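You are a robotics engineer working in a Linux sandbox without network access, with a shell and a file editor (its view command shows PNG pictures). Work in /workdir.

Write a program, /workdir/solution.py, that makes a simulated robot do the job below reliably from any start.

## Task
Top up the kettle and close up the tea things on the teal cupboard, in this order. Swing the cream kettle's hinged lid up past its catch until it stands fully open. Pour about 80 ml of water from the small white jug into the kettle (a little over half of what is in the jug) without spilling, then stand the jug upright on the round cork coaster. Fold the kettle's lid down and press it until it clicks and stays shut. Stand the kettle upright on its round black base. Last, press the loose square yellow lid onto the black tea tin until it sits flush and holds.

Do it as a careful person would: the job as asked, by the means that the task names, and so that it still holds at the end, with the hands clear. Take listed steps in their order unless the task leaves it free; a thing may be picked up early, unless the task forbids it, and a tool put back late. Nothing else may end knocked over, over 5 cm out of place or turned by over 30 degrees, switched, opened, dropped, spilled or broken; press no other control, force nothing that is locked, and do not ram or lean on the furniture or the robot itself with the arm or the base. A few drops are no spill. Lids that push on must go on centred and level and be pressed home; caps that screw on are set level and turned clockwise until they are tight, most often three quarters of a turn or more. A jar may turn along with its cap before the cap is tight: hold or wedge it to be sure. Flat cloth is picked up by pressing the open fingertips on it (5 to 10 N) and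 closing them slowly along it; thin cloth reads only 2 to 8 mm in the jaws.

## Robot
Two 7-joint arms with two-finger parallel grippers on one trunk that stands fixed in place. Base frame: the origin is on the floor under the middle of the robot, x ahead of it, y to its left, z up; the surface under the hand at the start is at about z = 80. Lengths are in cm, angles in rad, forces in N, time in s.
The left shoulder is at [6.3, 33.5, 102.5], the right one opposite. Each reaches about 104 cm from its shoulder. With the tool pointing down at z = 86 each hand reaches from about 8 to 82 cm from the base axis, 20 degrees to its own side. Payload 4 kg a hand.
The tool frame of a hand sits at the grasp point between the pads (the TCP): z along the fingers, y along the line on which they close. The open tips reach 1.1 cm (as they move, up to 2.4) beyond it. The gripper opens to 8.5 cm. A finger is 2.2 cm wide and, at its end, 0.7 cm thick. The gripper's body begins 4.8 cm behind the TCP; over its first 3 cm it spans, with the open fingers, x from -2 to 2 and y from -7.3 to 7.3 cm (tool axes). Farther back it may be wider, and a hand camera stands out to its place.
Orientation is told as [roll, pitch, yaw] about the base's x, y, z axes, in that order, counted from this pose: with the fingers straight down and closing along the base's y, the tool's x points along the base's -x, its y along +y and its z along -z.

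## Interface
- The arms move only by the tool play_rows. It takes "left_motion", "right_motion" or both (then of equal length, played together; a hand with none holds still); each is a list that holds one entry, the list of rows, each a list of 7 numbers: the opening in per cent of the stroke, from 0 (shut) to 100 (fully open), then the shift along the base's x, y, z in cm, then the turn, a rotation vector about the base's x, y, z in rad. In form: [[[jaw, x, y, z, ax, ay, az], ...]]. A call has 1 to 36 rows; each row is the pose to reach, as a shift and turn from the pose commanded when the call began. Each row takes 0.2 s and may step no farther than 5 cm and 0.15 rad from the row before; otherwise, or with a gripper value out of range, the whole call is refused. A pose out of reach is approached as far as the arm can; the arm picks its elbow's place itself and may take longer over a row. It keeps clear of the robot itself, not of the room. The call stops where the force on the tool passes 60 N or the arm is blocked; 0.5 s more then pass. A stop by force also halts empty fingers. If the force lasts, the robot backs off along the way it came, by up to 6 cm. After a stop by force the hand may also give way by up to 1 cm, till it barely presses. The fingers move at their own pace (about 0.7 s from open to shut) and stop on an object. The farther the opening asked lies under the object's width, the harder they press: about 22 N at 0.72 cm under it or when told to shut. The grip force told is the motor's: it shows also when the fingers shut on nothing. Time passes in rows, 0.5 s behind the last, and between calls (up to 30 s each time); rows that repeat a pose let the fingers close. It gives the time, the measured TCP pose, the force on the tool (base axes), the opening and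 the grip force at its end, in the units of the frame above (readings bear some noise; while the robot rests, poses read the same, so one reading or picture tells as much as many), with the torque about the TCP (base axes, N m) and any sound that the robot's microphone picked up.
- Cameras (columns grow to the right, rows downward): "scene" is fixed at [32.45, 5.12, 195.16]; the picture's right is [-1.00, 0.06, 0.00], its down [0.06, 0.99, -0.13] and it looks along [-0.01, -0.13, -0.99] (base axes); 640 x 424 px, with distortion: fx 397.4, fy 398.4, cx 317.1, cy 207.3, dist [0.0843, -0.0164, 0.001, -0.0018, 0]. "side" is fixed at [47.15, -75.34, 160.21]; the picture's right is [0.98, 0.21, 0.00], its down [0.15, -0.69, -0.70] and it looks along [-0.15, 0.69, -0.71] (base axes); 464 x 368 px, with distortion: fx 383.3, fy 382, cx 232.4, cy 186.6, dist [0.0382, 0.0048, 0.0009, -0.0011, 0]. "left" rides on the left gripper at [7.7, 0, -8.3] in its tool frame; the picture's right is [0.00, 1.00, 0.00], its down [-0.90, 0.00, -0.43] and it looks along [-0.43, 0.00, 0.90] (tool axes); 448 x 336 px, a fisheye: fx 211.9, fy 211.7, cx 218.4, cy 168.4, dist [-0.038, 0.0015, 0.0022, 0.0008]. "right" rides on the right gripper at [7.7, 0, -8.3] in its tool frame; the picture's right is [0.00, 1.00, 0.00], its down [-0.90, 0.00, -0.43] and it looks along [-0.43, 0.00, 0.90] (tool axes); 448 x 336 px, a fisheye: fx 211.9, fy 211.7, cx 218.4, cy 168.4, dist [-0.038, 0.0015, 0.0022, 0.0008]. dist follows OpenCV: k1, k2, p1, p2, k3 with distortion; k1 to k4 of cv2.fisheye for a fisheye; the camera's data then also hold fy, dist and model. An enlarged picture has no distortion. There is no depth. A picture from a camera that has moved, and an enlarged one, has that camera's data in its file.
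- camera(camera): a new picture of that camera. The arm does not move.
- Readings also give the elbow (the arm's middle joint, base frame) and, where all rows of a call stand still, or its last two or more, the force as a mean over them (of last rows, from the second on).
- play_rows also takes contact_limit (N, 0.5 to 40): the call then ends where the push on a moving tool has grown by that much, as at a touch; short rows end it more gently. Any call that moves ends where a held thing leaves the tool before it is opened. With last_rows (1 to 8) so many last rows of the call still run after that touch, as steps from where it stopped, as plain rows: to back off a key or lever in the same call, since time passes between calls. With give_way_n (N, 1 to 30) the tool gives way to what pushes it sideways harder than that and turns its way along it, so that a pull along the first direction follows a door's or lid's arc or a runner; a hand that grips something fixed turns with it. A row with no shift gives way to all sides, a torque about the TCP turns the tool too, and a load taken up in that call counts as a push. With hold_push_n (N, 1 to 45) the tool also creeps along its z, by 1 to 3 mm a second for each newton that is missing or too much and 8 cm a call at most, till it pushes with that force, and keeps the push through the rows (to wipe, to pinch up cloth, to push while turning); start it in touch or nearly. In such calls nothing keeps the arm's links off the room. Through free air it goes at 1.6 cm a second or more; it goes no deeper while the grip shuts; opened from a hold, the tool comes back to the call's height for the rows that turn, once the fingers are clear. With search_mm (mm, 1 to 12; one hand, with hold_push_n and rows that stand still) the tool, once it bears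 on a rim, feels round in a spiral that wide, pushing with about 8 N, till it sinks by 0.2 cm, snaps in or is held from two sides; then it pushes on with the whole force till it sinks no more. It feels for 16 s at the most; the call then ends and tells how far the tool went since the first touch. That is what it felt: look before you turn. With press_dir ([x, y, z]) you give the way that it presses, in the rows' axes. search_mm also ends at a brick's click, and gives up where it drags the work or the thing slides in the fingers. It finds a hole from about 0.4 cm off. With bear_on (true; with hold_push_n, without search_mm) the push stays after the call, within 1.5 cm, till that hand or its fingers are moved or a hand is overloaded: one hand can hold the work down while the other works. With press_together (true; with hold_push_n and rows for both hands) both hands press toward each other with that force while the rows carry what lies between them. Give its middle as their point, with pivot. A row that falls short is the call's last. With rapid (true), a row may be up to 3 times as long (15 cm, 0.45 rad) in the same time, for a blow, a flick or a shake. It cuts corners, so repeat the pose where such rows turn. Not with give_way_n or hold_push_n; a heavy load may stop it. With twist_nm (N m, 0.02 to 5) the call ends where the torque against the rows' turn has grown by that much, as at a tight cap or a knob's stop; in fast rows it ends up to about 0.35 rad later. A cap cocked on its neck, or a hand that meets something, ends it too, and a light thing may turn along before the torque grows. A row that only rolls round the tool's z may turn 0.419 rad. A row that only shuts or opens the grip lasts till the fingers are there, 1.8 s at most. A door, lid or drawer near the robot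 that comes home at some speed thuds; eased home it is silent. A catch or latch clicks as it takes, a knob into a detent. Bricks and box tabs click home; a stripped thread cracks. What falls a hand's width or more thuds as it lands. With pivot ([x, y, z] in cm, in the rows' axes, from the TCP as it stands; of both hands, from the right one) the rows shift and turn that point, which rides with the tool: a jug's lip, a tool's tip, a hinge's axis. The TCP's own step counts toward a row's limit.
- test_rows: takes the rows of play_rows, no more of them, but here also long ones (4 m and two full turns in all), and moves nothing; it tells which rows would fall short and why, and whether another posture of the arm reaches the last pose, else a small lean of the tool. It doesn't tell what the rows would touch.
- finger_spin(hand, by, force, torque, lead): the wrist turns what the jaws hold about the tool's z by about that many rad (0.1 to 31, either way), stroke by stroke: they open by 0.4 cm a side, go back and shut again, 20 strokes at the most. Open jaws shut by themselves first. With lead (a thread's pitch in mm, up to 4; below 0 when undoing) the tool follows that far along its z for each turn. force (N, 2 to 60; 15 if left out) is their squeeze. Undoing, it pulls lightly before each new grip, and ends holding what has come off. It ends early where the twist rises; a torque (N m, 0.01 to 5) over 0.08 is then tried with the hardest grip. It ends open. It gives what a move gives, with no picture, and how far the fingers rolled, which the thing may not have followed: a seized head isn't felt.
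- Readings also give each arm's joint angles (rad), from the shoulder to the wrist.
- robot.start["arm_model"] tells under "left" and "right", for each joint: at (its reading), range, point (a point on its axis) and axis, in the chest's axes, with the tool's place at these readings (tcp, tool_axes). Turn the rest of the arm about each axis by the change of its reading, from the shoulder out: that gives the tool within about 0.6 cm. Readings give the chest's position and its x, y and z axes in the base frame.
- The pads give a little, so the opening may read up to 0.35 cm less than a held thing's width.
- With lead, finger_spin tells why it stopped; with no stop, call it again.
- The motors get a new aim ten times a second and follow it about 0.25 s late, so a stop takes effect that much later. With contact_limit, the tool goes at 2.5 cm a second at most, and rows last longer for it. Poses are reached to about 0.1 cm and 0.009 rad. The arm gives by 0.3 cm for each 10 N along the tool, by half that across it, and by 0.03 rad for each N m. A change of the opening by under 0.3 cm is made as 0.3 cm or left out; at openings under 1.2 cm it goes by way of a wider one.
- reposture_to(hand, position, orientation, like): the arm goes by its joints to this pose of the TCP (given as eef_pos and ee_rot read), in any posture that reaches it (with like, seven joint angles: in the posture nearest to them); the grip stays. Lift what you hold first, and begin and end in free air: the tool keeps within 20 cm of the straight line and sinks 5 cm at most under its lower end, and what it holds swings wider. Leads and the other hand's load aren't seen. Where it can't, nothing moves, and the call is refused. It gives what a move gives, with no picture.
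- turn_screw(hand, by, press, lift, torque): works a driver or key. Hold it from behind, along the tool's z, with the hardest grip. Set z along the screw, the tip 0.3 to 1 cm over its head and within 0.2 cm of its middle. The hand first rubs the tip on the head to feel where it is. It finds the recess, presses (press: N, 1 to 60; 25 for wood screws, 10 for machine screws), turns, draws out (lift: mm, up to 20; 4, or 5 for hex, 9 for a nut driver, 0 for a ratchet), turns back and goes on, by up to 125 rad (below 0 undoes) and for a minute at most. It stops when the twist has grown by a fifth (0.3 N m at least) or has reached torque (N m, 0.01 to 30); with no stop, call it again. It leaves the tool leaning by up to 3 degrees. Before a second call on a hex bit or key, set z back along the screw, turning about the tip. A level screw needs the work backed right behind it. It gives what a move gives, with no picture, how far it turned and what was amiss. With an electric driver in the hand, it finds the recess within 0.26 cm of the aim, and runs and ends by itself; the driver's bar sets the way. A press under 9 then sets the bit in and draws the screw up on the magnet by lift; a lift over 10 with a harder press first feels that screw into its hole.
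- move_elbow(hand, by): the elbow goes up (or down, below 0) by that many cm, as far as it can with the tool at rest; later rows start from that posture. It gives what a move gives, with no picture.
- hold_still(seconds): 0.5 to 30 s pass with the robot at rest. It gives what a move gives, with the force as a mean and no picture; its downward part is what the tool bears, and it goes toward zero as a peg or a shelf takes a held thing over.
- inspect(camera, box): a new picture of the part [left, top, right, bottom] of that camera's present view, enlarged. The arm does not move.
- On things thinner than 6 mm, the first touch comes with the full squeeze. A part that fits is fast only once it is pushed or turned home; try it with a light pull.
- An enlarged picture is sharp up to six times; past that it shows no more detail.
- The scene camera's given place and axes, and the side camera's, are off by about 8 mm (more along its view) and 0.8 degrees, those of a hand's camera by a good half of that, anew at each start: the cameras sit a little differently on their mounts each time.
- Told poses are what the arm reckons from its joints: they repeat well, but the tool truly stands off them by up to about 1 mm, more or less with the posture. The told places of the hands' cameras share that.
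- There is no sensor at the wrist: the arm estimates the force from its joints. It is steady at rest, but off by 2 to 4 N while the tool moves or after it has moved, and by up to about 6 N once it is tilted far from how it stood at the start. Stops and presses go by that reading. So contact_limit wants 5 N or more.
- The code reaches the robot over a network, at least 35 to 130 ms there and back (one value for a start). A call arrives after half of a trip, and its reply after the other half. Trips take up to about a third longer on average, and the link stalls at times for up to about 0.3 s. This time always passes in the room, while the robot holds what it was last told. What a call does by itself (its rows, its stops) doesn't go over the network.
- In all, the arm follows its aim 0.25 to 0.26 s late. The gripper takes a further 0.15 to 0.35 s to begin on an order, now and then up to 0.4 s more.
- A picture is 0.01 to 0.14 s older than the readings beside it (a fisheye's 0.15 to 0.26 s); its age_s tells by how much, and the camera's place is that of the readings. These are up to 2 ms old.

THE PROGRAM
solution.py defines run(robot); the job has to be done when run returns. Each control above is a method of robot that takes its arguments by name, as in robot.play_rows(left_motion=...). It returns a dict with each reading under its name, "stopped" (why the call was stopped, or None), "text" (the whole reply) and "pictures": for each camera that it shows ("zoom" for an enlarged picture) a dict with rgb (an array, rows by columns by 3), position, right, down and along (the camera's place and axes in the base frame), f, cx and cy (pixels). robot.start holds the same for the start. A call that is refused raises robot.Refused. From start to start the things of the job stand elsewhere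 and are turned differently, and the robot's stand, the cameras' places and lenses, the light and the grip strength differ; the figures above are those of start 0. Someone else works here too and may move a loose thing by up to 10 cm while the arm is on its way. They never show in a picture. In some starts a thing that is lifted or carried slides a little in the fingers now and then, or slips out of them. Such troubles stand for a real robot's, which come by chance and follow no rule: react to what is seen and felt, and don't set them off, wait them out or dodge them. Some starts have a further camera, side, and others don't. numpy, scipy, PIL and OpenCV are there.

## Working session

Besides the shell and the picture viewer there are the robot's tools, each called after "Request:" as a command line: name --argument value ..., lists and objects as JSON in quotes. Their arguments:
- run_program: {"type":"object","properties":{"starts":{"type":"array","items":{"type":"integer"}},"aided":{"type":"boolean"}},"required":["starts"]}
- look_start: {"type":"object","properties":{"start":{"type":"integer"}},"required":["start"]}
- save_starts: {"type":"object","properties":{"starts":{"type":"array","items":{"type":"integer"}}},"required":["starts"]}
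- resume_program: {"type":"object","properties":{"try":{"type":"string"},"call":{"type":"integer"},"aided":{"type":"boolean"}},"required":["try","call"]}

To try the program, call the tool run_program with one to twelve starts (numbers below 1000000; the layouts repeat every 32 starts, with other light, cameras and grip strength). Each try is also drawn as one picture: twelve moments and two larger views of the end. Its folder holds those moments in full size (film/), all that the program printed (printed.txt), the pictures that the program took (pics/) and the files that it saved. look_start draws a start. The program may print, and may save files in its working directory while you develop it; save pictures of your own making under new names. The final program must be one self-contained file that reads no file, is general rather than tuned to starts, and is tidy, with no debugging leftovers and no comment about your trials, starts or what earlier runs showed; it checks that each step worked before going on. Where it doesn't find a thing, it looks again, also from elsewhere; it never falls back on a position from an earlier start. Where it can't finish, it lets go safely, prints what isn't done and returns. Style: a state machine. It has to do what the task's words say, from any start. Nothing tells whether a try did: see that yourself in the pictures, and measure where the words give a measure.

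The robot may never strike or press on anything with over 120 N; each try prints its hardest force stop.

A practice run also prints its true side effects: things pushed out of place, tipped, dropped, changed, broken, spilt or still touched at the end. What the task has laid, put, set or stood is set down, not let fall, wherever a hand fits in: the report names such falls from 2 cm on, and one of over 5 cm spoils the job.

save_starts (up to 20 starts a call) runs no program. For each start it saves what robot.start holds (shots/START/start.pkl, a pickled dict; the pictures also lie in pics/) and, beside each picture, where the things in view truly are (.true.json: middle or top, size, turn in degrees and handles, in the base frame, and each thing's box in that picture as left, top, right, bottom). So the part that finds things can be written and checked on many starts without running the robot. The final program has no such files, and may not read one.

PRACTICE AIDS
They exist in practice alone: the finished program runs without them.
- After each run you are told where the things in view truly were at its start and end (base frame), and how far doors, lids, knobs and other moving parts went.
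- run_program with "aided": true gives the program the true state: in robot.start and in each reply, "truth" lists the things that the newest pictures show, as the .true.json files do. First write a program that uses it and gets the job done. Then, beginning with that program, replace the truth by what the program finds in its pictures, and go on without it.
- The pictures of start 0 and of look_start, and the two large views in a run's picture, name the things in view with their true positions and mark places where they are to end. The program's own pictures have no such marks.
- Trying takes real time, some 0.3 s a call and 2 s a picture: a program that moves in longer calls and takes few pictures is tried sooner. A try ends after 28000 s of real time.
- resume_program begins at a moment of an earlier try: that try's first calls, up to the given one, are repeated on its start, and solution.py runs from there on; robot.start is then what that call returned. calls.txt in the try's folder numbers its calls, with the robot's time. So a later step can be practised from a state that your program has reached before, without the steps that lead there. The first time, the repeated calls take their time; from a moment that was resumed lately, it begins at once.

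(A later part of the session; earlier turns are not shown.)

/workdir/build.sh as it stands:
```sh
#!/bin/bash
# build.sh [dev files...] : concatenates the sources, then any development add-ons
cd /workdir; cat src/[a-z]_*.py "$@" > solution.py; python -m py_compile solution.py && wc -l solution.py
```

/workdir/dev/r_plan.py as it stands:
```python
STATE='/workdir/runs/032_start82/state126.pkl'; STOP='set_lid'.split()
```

```bash
cd /workdir; cat src/h_job*; cat dev/spy.py
```

```text
# ----------------------------------------------------------------------------- the job

POUR_ML, LEAST_ML, SHARE_POURED = 80.0, 64.0, 0.56
OUTLOOKS, LID_PLAY = (10, 24, -2, 17, 31), 0.14
KNOB_WIDTHS, HANDLE_WIDTHS, NECK_WIDTHS, BELLY_WIDTHS, LID_WIDTHS = (1.9, 2.8), (1.9, 2.8), (5.6, 6.7), (6.4, 7.6), (7.8, 8.35)
# How far the fingers open to let go of each thing, and how far they draw back.
RELEASES = {"kettle": (HANDLE_OPENING, 6), "jug": (8.2, STAND_OFF), "lid": (8.5, 6)}


class Job:
    """The states of the job. Each does its step, checks it and gives the name of the state that follows."""

    def __init__(self, robot):
        chest = np.array(robot.start["chest position"])
        self.world = World()
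        self.planner = Planner(self.world, {hand: Arm(robot.start["arm_model"][hand], chest) for hand in SIDES})
        self.controls = Controls(robot, self.planner)
        self.choices = Choices(self.world, self.planner)
        self.eyes = Eyes(self.world, self.planner, self.controls)
        self.hand = self.held = self.hold = self.first_hold = self.taken_from = None
        self.after_survey, self.visits = "arrange", Counter()
        self.first_fill, self.short_pours, self.near_misses = None, 0, 0

    # ------------------------------------------------------------------------- shared moves

    def park(self):
        if self.hand:
            self.controls.park(self.hand)
        self.hand = None

    def study(self, name, slants=FROM_ABOVE):
        """Measure a thing closely, with the hand that is at work if it can get a view."""
        if self.hand:
            try:
                self.eyes.study(name, self.hand, slants)
                return
            except NoWay:
                self.park()
        self.hand = self.eyes.study(name, None, slants)

    def gauge(self):
        """Measure the jug and give the ml in it, or None if its water line shows from none of the slants."""
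        for slants in (ASLANT, ((0.35, 0),), ((0.6, 0),)):
            self.study("jug", slants)
            fill = water_seen(self.eyes.last_view, self.world.poses["jug"])
            if fill:
                return fill
        return None

    def offset(self, name):
        """From the middle of a thing to that of its seat, on the level."""
        return (self.world.poses[SEATS[name][0]][:3, 3] - self.world.poses[name][:3, 3]) * (1, 1, 0)

    def track(self):
        if self.held:
            self.world.poses[self.held] = self.controls.pose(self.hand) @ inverse(self.hold)

    def correction(self, name):
        """Look at a thing from where the hand is and give the change that fits a plan to where it is seen."""
        self.track()
        expected = self.world.poses[name]
        self.eyes.confirm(name, self.hand)
        seen = self.world.poses[name]
        distance, angle = apart(expected, seen)
        if distance > 1.5 or angle > 0.2:
            raise Trouble(f"the {name} is no longer where it was")
        return seen @ inverse(expected)

    def seize(self, name, route, opening, widths):
        """Reach for a thing along a route and shut the fingers on the expected width. Gives the rest of the route."""
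        self.hand = route.hand
        self.controls.openings[self.hand] = opening
        self.controls.move(self.hand, route.way, BRISK, rest=1)
        poses = self.correction(name) @ np.array(route.poses)
        self.controls.move(self.hand, poses[:1], GENTLE)
        if self.controls.move(self.hand, poses[1:2], GENTLE, rest=1, contact_limit=9):
            raise Trouble(f"the hand met something on its way to the {name}")
        if not widths[0] < self.controls.grip(self.hand, 0) < widths[1]:
            raise Trouble(f"the fingers did not close on the {name} as they should")
        return poses[2:]

    def let_go(self, opening, distance):
        self.controls.grip(self.hand, opening)
        self.held = None
        self.controls.move(self.hand, [backed(self.controls.pose(self.hand), distance)], GENTLE, slack=4)

    def take(self, name, route, widths):
        """Pick a thing up and find out how it lies in the hand."""
        poses = self.seize(name, route, HANDLE_OPENING if name == "kettle" else 8.5, widths)
        self.held, self.taken_from = name, self.world.poses[name]
        self.hold = self.first_hold = route.detail[1]
        self.controls.move(self.hand, poses, GENTLE, rest=3)
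        self.check_hold()

    def check_hold(self):
        """See how the held thing lies in the fingers now."""
        self.track()
        self.hold = self.eyes.hold_on(self.held, self.hand)
        if apart(self.hold, self.first_hold)[0] > 1.2:
            raise Trouble(f"the {self.held} has slid in the fingers")

    def hang(self):
        return tilt_of(self.controls.pose(self.hand) @ inverse(self.hold))

    def carry(self, stands, onto=(), tight=0.2):
        """Carry the held thing to just above one of the stands. Gives that stand and the swivel for setting it down."""
        route = self.planner.insist(lambda: self.choices.puts(self.held, self.hand, self.hold, stands, onto, self.hang(), tight=tight),
                                    f"set the {self.held} down")
        self.controls.move(self.hand, route.way, STEADY, rest=3)
        return route.detail

    def lower(self, stand, swivel=0.0):
        """Set the held thing down on the stand under it and let go."""
        name, hand = self.held, self.hand
        if name == "kettle":
            rock = rocking(stand, self.hold @ turn(y=swivel), self.hold, self.hang())[::-1]
            self.controls.move(hand, [shift(z=0.8) @ rock[0]], GENTLE)
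            self.controls.move(hand, rock[:-1], CREEP, rest=2)
            self.controls.move(hand, [shift(z=-0.2) @ rock[-1]], FEEL, contact_limit=9)
        else:
            self.controls.move(hand, [shift(z=-0.15) @ stand @ self.hold], CREEP, rest=1, contact_limit=9)
        self.world.poses[name] = stand
        if name == "jug" and tilt_of(self.hold) > 0.7:
            # The finger in the handle has to leave by the way that it came in.
            self.controls.grip(hand, JUG_WIDTH + 0.6)
            self.controls.move(hand, [stand @ self.first_hold], CREEP)
        self.let_go(*RELEASES[name])

    def put(self, stands, onto=()):
        """Carry the held thing to one of the stands, see that all is as expected and set it down."""
        stand, swivel = self.carry(stands, onto)
        for seat in onto:
            self.correction(seat)
        self.check_hold()
        self.lower(stand, swivel)

    def feel_for_neck(self, stand):
        """The place near a stand where the held lid sinks level over the tin's neck. It is lifted between tries, not to drag the tin."""
        for step in sorted(product(range(-2, 3), repeat=2), key=np.linalg.norm):
            place = stand @ shift(*LID_PLAY * np.array(step))
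            self.controls.move(self.hand, [shift(z=1.7) @ place @ self.hold], GENTLE, rest=2)
            self.controls.move(self.hand, [shift(z=0.2) @ place @ self.hold], FEEL, contact_limit=6)
            self.check_hold()
            height = self.world.poses["lid"][2, 3] - stand[2, 3]
            if height < 0.6 and self.hang() < 0.07:
                return place
            self.controls.move(self.hand, [shift(z=2.2 - height) @ self.controls.pose(self.hand)], CREEP)
        raise Trouble("the yellow lid does not go down over the tin")

    def slide(self, route):
        """Slide the kettle by its handle."""
        self.controls.move(route.hand, self.seize("kettle", route, HANDLE_OPENING, HANDLE_WIDTHS), GENTLE, rest=2)
        self.world.poses["kettle"] = route.detail
        self.let_go(*RELEASES["kettle"])

    def swing(self, opening):
        """Swing the kettle's lid by its knob, and keep hold of it."""
        route = self.planner.insist(lambda: self.choices.swings(opening, tight=0.3), "swing the kettle's lid")
        poses = self.seize("kettle", route, KNOB_OPENING, KNOB_WIDTHS)
        self.world.kettle_open = True
        self.controls.move(self.hand, poses[:-1], GENTLE, rest=2)

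    def press(self, point, force, names):
        """Press down on a point with the shut fingers."""
        route = self.planner.insist(lambda: self.choices.either_hand(press_options(point), 0, touch=names, tight=0.2), "press")
        self.hand = route.hand
        self.controls.openings[self.hand] = 0
        self.controls.move(self.hand, route.way, BRISK)
        self.controls.move(self.hand, [shift(z=0.3) @ route.poses[1]], GENTLE, contact_limit=9)
        self.controls.wait(self.hand, 15, hold_push_n=force, press_dir=[0, 0, -1])
        self.controls.move(self.hand, [shift(z=2) @ route.poses[0]], GENTLE, slack=4)

    def recover(self):
        """Set down what is held, let go and draw back."""
        if self.held and self.controls.gap(self.hand) > 1.0:
            if np.linalg.norm((self.controls.pose(self.hand) @ inverse(self.hold) - self.taken_from)[:2, 3]) > 1.5:
                self.carry([(self.taken_from, 0)] + self.choices.free_stands(self.held, 7.0, 8), tight=-1)
            self.lower(self.taken_from)
        elif self.hand:
            self.let_go(min(8.5, self.controls.gap(self.hand) + 2.5), 7)
        self.park()

    # ------------------------------------------------------------------------- states

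    def survey(self):
        self.eyes.survey(OUTLOOKS[(self.visits["survey"] - 1) % len(OUTLOOKS)])
        self.visits["survey"] = 0
        return self.after_survey

    def arrange(self):
        """Turn or shift the kettle and the jug, if need be, to where the arms can work with them."""
        if not self.first_fill:
            self.first_fill = self.gauge() or POUR_ML / SHARE_POURED
        else:
            self.study("jug")
        self.study("kettle")
        self.park()
        choices, efforts = self.choices, (1, 2, 3)[:2 * self.visits["arrange"] - 1]

        def swings():
            return choices.swings(True, tight=0.5) and choices.swings(False, tight=0.5)

        if swings():
            if self.planner.search(lambda: choices.pouring_take(tight=0.9 - 0.1 * len(efforts)), efforts):
                return "take_jug" if self.world.kettle_open else "open_lid"
            pair = self.planner.search(lambda: choices.jug_move(tight=0.9), efforts)
            if pair:
                self.take("jug", pair[0], NECK_WIDTHS)
                self.put([(pair[1].detail[0], 0)])
                return "arrange"
        self.slide(self.planner.insist(lambda: choices.kettle_slide(lambda: swings() and (
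            choices.pouring_take(tight=1.0) or choices.jug_move(tight=1.0))), "bring the kettle within reach"))
        return "arrange"

    def open_lid(self):
        self.swing(True)
        self.let_go(KNOB_OPENING, 5)
        self.study("kettle")
        if not self.world.kettle_open:
            raise Trouble("the kettle's lid does not stand open")
        self.controls.heard["click"] = 0
        self.study("coaster")
        self.park()
        return "take_jug"

    def take_jug(self):
        self.take("jug", self.planner.insist(lambda: self.choices.pouring_take(tight=0.4), "take the jug"), BELLY_WIDTHS)
        return "pour"

    def pour(self):
        """Tip the jug just so far that it keeps what is to stay in it. If it shifts in the fingers, begin again."""
        hand = self.hand
        route = self.planner.insist(lambda: self.choices.pours(hand, self.hold, tight=0.3, tries=16), "bring the jug over the kettle")
        self.controls.move(hand, route.way, STEADY, rest=3)
        mouth, height = self.correction("kettle") @ route.detail[0], route.detail[1]
        self.check_hold()
        onset, gap = tilt_that_keeps(self.first_fill), self.controls.gap(hand)
        goal = tilt_that_keeps(self.first_fill - POUR_ML) + 0.04 * max(0, self.short_pours - 1)

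        def tip(last, pace, rest):
            """Tip the jug, and tell whether the fingers are still as far apart as before."""
            tilts = np.linspace(self.hang(), last, 12)
            self.controls.move(hand, [pouring_jug(mouth, tilt, height) @ self.hold for tilt in tilts], pace, rest)
            return abs(self.controls.gap(hand) - gap) < 0.06

        try:
            steady = tip(onset - 0.1, GENTLE, 0) and tip(goal - 0.1, TRICKLE, 4) and tip(goal, TRICKLE, 20)
        finally:
            tip(0, GENTLE, 8)
        self.check_hold()
        return "set_jug" if steady else "pour"

    def set_jug(self):
        try:
            self.put(self.choices.seats("jug"), ["coaster"])
        except NoWay:
            self.put([(self.taken_from, 0)] + self.choices.free_stands("jug", 7.0, 12))
        return "check_jug"

    def check_jug(self):
        """See that enough has been poured and that the jug stands well within the coaster."""
        fill = self.gauge()
        if np.linalg.norm(self.offset("jug")) > 4 or not self.eyes.confirm("coaster", self.hand):
            self.study("coaster")
        self.park()
        if self.world.kettle_open and fill and self.first_fill - fill < LEAST_ML:
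            self.short_pours += 1
            return "arrange"
        if np.linalg.norm(self.offset("jug")) < 1.3:
            return "close_lid"
        stands = self.choices.seats("jug")
        take, _ = self.planner.insist(lambda: self.choices.transfers("jug", stands, ["coaster"], tight=0.3), "move the jug to the coaster")
        self.take("jug", take, NECK_WIDTHS)
        return "set_jug"

    def close_lid(self):
        if self.world.kettle_open:
            self.swing(False)
            self.controls.wait(self.hand, 10, hold_push_n=15, press_dir=[0, 0, -1])
            self.let_go(KNOB_OPENING, 5)
        elif not self.controls.heard["click"]:
            self.press(apply(self.world.poses["kettle"], (KNOB[0], 0, KNOB_TOP)), 25, ["kettle"])
        self.study("kettle")
        if self.world.kettle_open or not self.controls.heard["click"]:
            raise Trouble("the kettle's lid has not clicked shut")
        return "check_kettle" if np.linalg.norm(self.offset("kettle")) < 3 else "move_kettle"

    def move_kettle(self):
        on_table = self.world.poses["kettle"][2, 3] < TABLE + 0.5
        if on_table:
            self.study("base")
        self.park()
        stands = self.choices.seats("kettle")

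        def transfers():
            return self.choices.transfers("kettle", stands, ["base"], tight=0.3)

        def easy():
            return any(take.cost + put.cost < 6 + 3 * self.planner.effort for take, put in transfers())

        pair = self.planner.search(transfers)
        if on_table and (not pair or pair[0].cost + pair[1].cost > 5 + 5 * self.visits["move_kettle"]):
            self.slide(self.planner.insist(lambda: self.choices.kettle_slide(easy), "bring the kettle within reach"))
            self.study("kettle")
            return "move_kettle"
        if not pair:
            raise NoWay("found no way to lift the kettle")
        self.take("kettle", pair[0], HANDLE_WIDTHS)
        self.put(stands, ["base"])
        return "check_kettle"

    def check_kettle(self):
        """See how the kettle stands. Its weight on a taut cord can pull the base aside; then it is set down anew."""
        self.study("kettle", ASLANT)
        if not self.eyes.confirm("base", self.hand) and np.linalg.norm(self.offset("kettle")) < 2:
            self.study("base", ASLANT)
        self.park()
        distance = np.linalg.norm(self.offset("kettle"))
        if distance > 0.9 + 0.6 * self.near_misses:
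            self.near_misses += distance < 4
            return "move_kettle"
        return "review" if self.controls.heard["snap"] else "set_lid"

    def set_lid(self):
        """Put the yellow lid on the tin, which is measured by the hand that carries the lid."""
        self.study("lid")
        self.park()
        take, _ = self.planner.insist(lambda: self.choices.transfers("lid", self.choices.seats("lid"), ["tin"], tight=0.2),
                                      "carry the yellow lid")
        if not self.world.bears("tin"):
            self.hand = take.hand
            self.study("tin")
            self.park()
        self.take("lid", take, LID_WIDTHS)
        stand, _ = self.carry(self.choices.seats("lid"), ["tin"])
        stand = self.correction("tin") @ stand
        self.check_hold()
        self.lower(self.feel_for_neck(stand))
        self.eyes.confirm("lid", self.hand)
        self.park()
        return "press_lid"

    def press_lid(self):
        self.press(apply(self.world.poses["lid"], (0, 0, 1.8)), 35, ["lid", "tin"])
        self.study("lid", ASLANT)
        self.park()
        if not self.controls.heard["snap"]:
            raise Trouble("the yellow lid has not snapped home")
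        return "review"

    def review(self):
        """See from the parked hands that the jug and the kettle still stand where they were put."""
        for name, remedy in (("jug", "check_jug"), ("kettle", "check_kettle")):
            self.eyes.confirm(name, "left" if self.world.poses[name][1, 3] > 0 else "right")
            if np.linalg.norm(self.offset(name)) > 2.5:
                return remedy
        return "done"


# Where to go on after a trouble, if not in the same state.
RETRY = {"open_lid": "arrange", "take_jug": "arrange", "pour": "arrange", "set_jug": "check_jug", "move_kettle": "check_kettle",
         "press_lid": "set_lid"}
MOST_VISITS = 7


def run(robot):
    work(Job(robot), "survey")


def work(job, state):
    while state != "done":
        job.visits[state] += 1
        if job.visits[state] > MOST_VISITS:
            job.park()
            print(f"Not done: {state}")
            return
        try:
            state = getattr(job, state)()
        except Trouble as trouble:
            print(f"{state}: {trouble}")
            if state != "survey":
                job.after_survey = RETRY.get(state, state)
            try:
                job.recover()
            except Trouble as trouble:
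                print(f"Not done: {state}, as {trouble}")
                return
            state = "survey"


# development spy: saves pictures and states, and compares with the truth where there is any
import pickle, time, sys, copy
np.set_printoptions(precision=2,suppress=True,linewidth=200)
def pp(P): return '(%.1f %.1f %.1f y%.0f t%.0f)'%(P[0,3],P[1,3],P[2,3],np.degrees(yaw_of(P)),np.degrees(tilt_of(P)))
NAMES=dict(kettle=('kettle',(3.1,0,9.8)),jug=('milk jug',(1.8,0,5)),coaster=('coaster',(0,0,.3)),base=('kettle base',(0,0,1.13)),tin=('tea tin',(0,0,5.63)),lid=('lid',(0,0,.9)),timer=('kitchen timer',(0,0,1.7)),spoon=('teaspoon',(0,0,.7)),plug=('kettle plug',(0,0,0)))
def true_pose(T,name):
    n,c=NAMES[name]
    if name=='base' and 'electric kettle base' in T: return standing(*T['electric kettle base']['top'][:2])
    if n not in T: return None
    t=T[n]; P=shift(*t['centre'])@turn(z=np.radians(t['yaw']) if name not in('coaster','base','plug') else 0)
    if name=='kettle': P=P@turn(y=-np.radians(t['tilt']))
    return P@shift(*-np.array(c))
#END_TRUTH
LOG=open('log.txt','w')
def log(*a): print(*a,file=LOG,flush=True)
PlainEyes,PlainJob,plain_run=Eyes,Job,run
class Eyes(PlainEyes):
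    def __init__(s,world,planner,controls):
        super().__init__(world,planner,controls); s.c=controls; s.truth={t['name']:t for t in controls.robot.start.get('truth') or []}; s.n=0; s.calls=0; s.fresh=set()
        call=controls.call
        def spy(control,**a):
            s.calls+=1; r=call(control,**a)
            if r.get('truth'): s.fresh={t['name'] for t in r['truth']}; s.truth.update({t['name']:t for t in r['truth']})
            for l in r['text'].split('\n'):
                if not l.startswith(('left_','right_','chest','time_s','truth')) and 'joints allow' not in l and 'so far' not in l and control not in('camera','inspect') and l.strip(): log('     ~',s.calls,l[:170])
            if control in('camera','inspect'):
                s.pic=(a['camera'],list(r['pictures'].values())[0]); f=sys._getframe(1); names=[]; name=''
                while f: names.append(f.f_code.co_name); name=name or (f.f_locals.get('name') if f.f_code.co_name=='close_up' else ''); f=f.f_back
                s.tag=next((t for k,t in(('calibrate','finger'),('hold_on','held_'+name),('correction','correction_'+name),('confirm','confirm_'+name),('study','study_'+name),('survey','survey')) if k in names),'other'); s.keep(s.tag,guess=s.world.poses.get(name))
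            return r
        controls.call=spy
    def keep(s,tag,**more):
        cam,p=s.pic
        pickle.dump(dict(cam=cam,pic=p,tag=tag,tools={h:s.c.pose(h) for h in SIDES},gap={h:s.c.gap(h) for h in SIDES},joints=dict(s.planner.joints),truth=dict(s.truth),poses=dict(s.world.poses),open=s.world.kettle_open,state=s.job.state,mount=s.mounts.get(cam),**more),open('pic%03d_%s.pkl'%(s.n,tag),'wb')); s.n+=1
    def versus(s,name,P,more=''):
        T=true_pose(s.truth,name); out=''
        if T is not None:
            c=NAMES[name][1]; d=apply(P,c)-apply(T,c); a=np.degrees(yaw_of(inverse(T)@P)); a=(a+45)%90-45 if name in('lid','tin') else 0 if name in('base','coaster') else a; tt=s.truth.get(NAMES[name][0],{}).get('tilt',0)
            out='err %s y%.0f true tilt %d'%(d,a,tt)+(' !!' if np.linalg.norm(d[:2])>.5 or abs(a)>4 or abs(np.degrees(tilt_of(P))-tt)>3 else '')
        log('   %03d'%(s.n-1),s.pic[0][0],s.tag,pp(P),more,out)
    def accept(s,name,found): s.versus(name,found.pose,'s%.2f/%d'%found[1:]); super().accept(name,found)
    def hold_on(s,name,hand):
        g=s.world.poses[name]; SUP.clear(); h=super().hold_on(name,hand); d,a=apart(g,s.world.poses[name]); s.versus(name,s.world.poses[name],'moved %.1f/%.0f gap %.2f s%s'%(d,np.degrees(a),s.c.gap(hand),'+'.join(SUP))); return h
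SUP=[]; _locate_held=locate_held
def locate_held(*a):
    r=_locate_held(*a); SUP.append('%.2f/%d'%r[1:]); return r
_water_seen=water_seen
def water_seen(view,jug):
    r=_water_seen(view,jug); log('   water',r and round(r)); return r
STATES=[n for n in vars(PlainJob) if list(vars(PlainJob)).index(n)>=list(vars(PlainJob)).index('survey') and callable(vars(PlainJob)[n])]
class Job(PlainJob):
    def __init__(s,robot):
        super().__init__(robot); s.eyes.job=s; globals()['JOB']=s; s.state=None
        for n in STATES:
            def w(f=getattr(s,n),n=n):
                s.state=n; log('%s call %d t%.0f'%(n,s.eyes.calls,s.controls.readings['time_s']))
                pickle.dump(dict(state=n,job={k:v for k,v in vars(s).items() if k not in STATES+['world','planner','controls','choices','eyes']},world=vars(s.world),mounts=s.eyes.mounts,lenses=s.eyes.lenses,openings=s.controls.openings,heard=s.controls.heard,readings={k:v for k,v in s.controls.readings.items() if k!='pictures'},truth=s.eyes.truth),open('state%03d.pkl'%s.eyes.calls,'wb'))
                try: return f()
                except Trouble as t: log('  TROUBLE',t); raise
            setattr(s,n,w)
def restore(robot,path):
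    S=pickle.load(open(path,'rb')); robot.start={**S['readings'],**robot.start}; job=Job(robot)
    vars(job).update(S['job']); vars(job.world).update(S['world']); job.eyes.mounts,job.eyes.lenses,job.eyes.truth=S['mounts'],S['lenses'],S['truth']; job.controls.openings,job.controls.heard=S['openings'],S['heard']
    for h in SIDES: job.planner.joints[h]=np.array(robot.start[h+'_joint angles'])
    return job,S['state']
```

```bash
cd /workdir; cp -r src /tmp/src_035; awk 'length>120{c[FILENAME]++} END{for(f in c)print f,c[f]}' src/*; cat dev/go.sh; cat dev/ed.py; python -m pyflakes solution.py 2>&1 | head; which black flake8 pycodestyle ruff
```

```text
src/c_options.py 2
src/b_planner.py 4
src/f_eyes.py 9
src/h_job.py 9
src/e_vision.py 16
src/g_choices.py 8
src/d_controls.py 3
#!/bin/bash
# go.sh RUN CALL [stop states...] : build a resume test
cd /workdir; r=$1; c=$(printf %03d $2); shift; shift
echo "STATE='/workdir/runs/$r/state$c.pkl'; STOP='$*'.split()" > dev/r_plan.py; ./build.sh dev/spy.py dev/r_plan.py dev/r_go.py
def sub(path,a,b):
    path='/workdir/src/'+path; s=open(path).read(); assert s.count(a)==1,(path,a,s.count(a)); open(path,'w').write(s.replace(a,b))
def between(path,a,b,new):
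    path='/workdir/src/'+path; s=open(path).read(); i=s.index(a); j=s.index(b,i) if b else len(s); open(path,'w').write(s[:i]+new+s[j:])
python3.13: No module named pyflakeswhich: no black in (/usr/local/sbin:/usr/local/bin:/usr/sbin:/usr/bin:/sbin:/bin)
which: no flake8 in (/usr/local/sbin:/usr/local/bin:/usr/sbin:/usr/bin:/sbin:/bin)
which: no pycodestyle in (/usr/local/sbin:/usr/local/bin:/usr/sbin:/usr/bin:/sbin:/bin)
which: no ruff in (/usr/local/sbin:/usr/local/bin:/usr/sbin:/usr/bin:/sbin:/bin)
```

```bash
cd /workdir; awk 'length>120{print FILENAME":"FNR": "$0}' src/*; cat dev/r_go.py; python - <<'E'
import ast,re,collections
s=''.join(open(f'/workdir/src/{f}').read() for f in sorted(__import__('os').listdir('/workdir/src')) if f.endswith('.py'))
c=collections.Counter(re.findall(r'[A-Za-z_]\w*',s))
t=ast.parse(s)
names=set()
for n in ast.walk(t):
    if isinstance(n,(ast.FunctionDef,ast.ClassDef)): names.add(n.name)
    if isinstance(n,ast.Name) and isinstance(n.ctx,ast.Store): names.add(n.id)
    if isinstance(n,ast.Attribute) and isinstance(n.ctx,ast.Store): names.add(n.attr)
    if isinstance(n,ast.alias): names.add(n.asname or n.name)
    if isinstance(n,ast.arg): names.add(n.arg)
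print([n for n in names if c[n]<2])
E
```

```text
src/b_planner.py:63:         return any(under == name and top in self.poses and self.poses[top][2, 3] > TABLE + 0.3 for top, (under, _) in SEATS.items())
src/b_planner.py:67:         room = np.minimum(self.wall - centres[..., 0], centres[..., 2] - TABLE + (0 if on_table is None else 9 * on_table))
src/b_planner.py:187:         return self.world.room(apply(poses, spheres[:, :3]), spheres[:, 3], exempt, working if seated else None).min(axis=-1)
src/b_planner.py:236:                     candidates.append((cost + crowding + 0.015 * len(travel), option, way, np.concatenate([travel, steps])))
src/c_options.py:81:     return [blend(kettle, righted, part) @ turn(z=swing * max(0, 1.2 * part - 0.2), about=KETTLE_TOE) @ shift(drag * part)
src/c_options.py:88:     for (hold, cost), drag, swing in product(KETTLE_HOLDS, *(((0, 5, 10), (0, -0.5, 0.5)) if on_table else ((0,), (0,)))):
src/d_controls.py:4: BRISK, STEADY, GENTLE, CREEP, TRICKLE, FEEL = (4.5, 0.12), (2.6, 0.09), (1.2, 0.06), (0.4, 0.03), (0.5, 0.015), (0.12, 0.01)
src/d_controls.py:73:         route = self.planner.insist(lambda: self.planner.routes(hand, options, gap, tries=16), f"move the {hand} hand on")
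src/d_controls.py:85:             self.call("reposture_to", hand=hand, position=home[:3, 3].tolist(), orientation=angles.tolist(), like=HOME_POSTURE)
src/e_vision.py:42:     return centres[:, None] + half_width * np.cos(angles) * (0, 1, 0) + half_thickness * np.sin(angles) * across[:, None]
src/e_vision.py:49:     solid(round_rings([(height, np.interp(height, (1.6, 7.6, 19.7), (7.92, 7.38, 5.98))) for height in np.linspace(1.6, 19.7, 16)],
src/e_vision.py:58:             solid(tube_rings([(3.23, 8.19), (5.0, 8.89), (6.57, 7.97), (7.07, 6.3), (6.21, 4.59), (4.99, 3.39), (3.72, 2.73)],
src/e_vision.py:64:     "tin": [solid(square_rings([(11.23, 3.57), (11.25, 3.57)], 2.14), DARK), solid(square_rings([(0, 3.7), (9.5, 3.7)], 2.2))],
src/e_vision.py:80:     return pieces + [np.array([(x, y, z) for x, z in ((2, -4.8), (-2, -4.8), (3.8, -9), (-2, -9)) for y in (-3.5, 3.5)])]
src/e_vision.py:131:         depths, drawn = np.linalg.norm(middles, axis=1), self.project(corners).clip(-9999, 9999).round().astype(np.int32)
src/e_vision.py:137:         table = np.array([(depth + 1.5, *tone) if tone else (depth, 0, 0, 0) for depth, (_, tone) in zip(depths, pieces)]
src/e_vision.py:143:         return inside if self.fisheye is None else inside & (np.linalg.norm(pixels - self.centre, axis=-1) < FISHEYE_RADIUS)
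src/e_vision.py:151:             for first, second in ((table[:-1], table[1:]), (table[1::2], np.roll(table[1::2], 1, axis=1))) if part.tone else ():
src/e_vision.py:163:         cells = np.c_[unit(points - eye) * np.linalg.norm(points.mean(axis=0) - eye) / (0.06 * np.ptp(points, axis=0).max() ** 0.6), tones][seen].round()
src/e_vision.py:180:         along = unit(self.project(apply(pose, points + 0.01 * unit(np.cross(normals, points - apply(inverse(pose), self.eye))))) - pixels)
src/e_vision.py:186:         profile = (sum(self.colours(line + side * along[:, None]) for side in (-1.5, 0, 1.5)) * tones[:, None]).sum(axis=-1)
src/e_vision.py:226:         spread = np.concatenate([np.hypot(reach / 2.5, 0.5 * np.linalg.norm(normals, axis=1)) for *_, normals, _ in found])
src/e_vision.py:232:             change = change - np.linalg.solve(slopes * weights @ slopes.T + np.eye(6), slopes * weights @ errors[0] + change)
src/e_vision.py:239:     return np.array(list(product(*(np.arange(-round(extent / step), round(extent / step) + 0.5) * step for extent, step in spans))))
src/e_vision.py:259:         start, _ = best_pose(views, shape, start, moved(start, leeway_of(shape, start, 0, 0)[0], changes), width, others)
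src/f_eyes.py:62:         """Look over the whole top, from the parked hands and from that far to their sides, and note where everything stands."""
src/f_eyes.py:85:         places = [standing(x, y) for x in np.arange(wall - CUPBOARD_DEPTH + 4, wall, 9) for y in np.arange(first + 6, last, 9)]
src/f_eyes.py:93:         inside = (abs(spots[..., 0] - wall + CUPBOARD_DEPTH / 2) < CUPBOARD_DEPTH / 2 - 3) & (ys > first + 1) & (ys < last - 1)
src/f_eyes.py:100:         """Search for a thing on the top and on its seat, and tell whether it was found. A covered seat has not moved."""
src/f_eyes.py:116:             rival = locate(views, SHAPES["kettle" if self.world.kettle_open else "open kettle"], guess, self.others(name))
src/f_eyes.py:134:             apply(option.poses[0], CAMERA_MOUNT[:3, 3]), outline, [name])) for option in look_options(point, distance, slants)]
src/f_eyes.py:143:         found = self.with_lid_checked(name, [view], locate([view], self.shape(name), self.world.poses[name], self.others(name)))
src/f_eyes.py:153:         """Measure a thing from where a hand is, and tell whether it could. If not, the other hand checks that it is still there."""
src/f_eyes.py:171:                 poses[name], swivel = turn(*rotation_between(poses[name], found.pose), about=tool[:3, 3]) @ poses[name], 0.02
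src/g_choices.py:73:         stands = [standing(*pose[:2, 3], yaw_of(pose) + angle, TABLE + height) for angle in circle(4 if name == "lid" else 24)]
src/g_choices.py:77:         return list(zip(stands, np.interp(np.degrees(cords), (-180, -110, -60, 30, 70, 110, 180), (2, 2, 6, 6, 0, 0, 2))))
src/g_choices.py:88:         spots = [here[:2, 3]] + list(product(np.arange(front, self.world.wall - 6, spacing), np.arange(-30, 31, spacing)))
src/g_choices.py:91:         return [(stand, apart(here, stand)[0] / 8 + max(0, 3 - free)) for stand, free in zip(stands, room) if free > 1.5]
src/g_choices.py:112:                            if self.planner.hand_room(np.array(option.poses[:9]), JUG_WIDTH, Load("jug", inverse(hold))).min() > how["tight"]]
src/g_choices.py:141:         grips = self.either_hand(take_options([(here, 0)], KETTLE_HOLDS, 0.1), HANDLE_OPENING, touch=["kettle"], tight=0.3)
src/g_choices.py:153:                     found.append(grip._replace(poses=grip.poses[:2] + slide.poses, detail=stand, cost=grip.cost + slide.cost))
src/g_choices.py:160:             entry[1] + 1.5 * entry[0][1, 0] + max(0, entry[0][0, 3] - 50) / 4 + self.planner.random.uniform(0, self.planner.effort)))
src/h_job.py:5: KNOB_WIDTHS, HANDLE_WIDTHS, NECK_WIDTHS, BELLY_WIDTHS, LID_WIDTHS = (1.9, 2.8), (1.9, 2.8), (5.6, 6.7), (6.4, 7.6), (7.8, 8.35)
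src/h_job.py:107:         route = self.planner.insist(lambda: self.choices.puts(self.held, self.hand, self.hold, stands, onto, self.hang(), tight=tight),
src/h_job.py:138:         """The place near a stand where the held lid sinks level over the tin's neck. It is lifted between tries, not to drag the tin."""
src/h_job.py:165:         route = self.planner.insist(lambda: self.choices.either_hand(press_options(point), 0, touch=names, tight=0.2), "press")
src/h_job.py:227:         self.take("jug", self.planner.insist(lambda: self.choices.pouring_take(tight=0.4), "take the jug"), BELLY_WIDTHS)
src/h_job.py:233:         route = self.planner.insist(lambda: self.choices.pours(hand, self.hold, tight=0.3, tries=16), "bring the jug over the kettle")
src/h_job.py:272:         take, _ = self.planner.insist(lambda: self.choices.transfers("jug", stands, ["coaster"], tight=0.3), "move the jug to the coaster")
src/h_job.py:328:         take, _ = self.planner.insist(lambda: self.choices.transfers("lid", self.choices.seats("lid"), ["tin"], tight=0.2),
src/h_job.py:361: RETRY = {"open_lid": "arrange", "take_jug": "arrange", "pour": "arrange", "set_jug": "check_jug", "move_kettle": "check_kettle",
def run(robot):
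    job,state=restore(robot,STATE); state={'centre_kettle':'check_kettle','centre_jug':'check_jug'}.get(state,state)
    job.near_misses=getattr(job,'near_misses',0)
    for n in STOP: setattr(job,n,lambda:'done')
    work(job,state)
['run']
```

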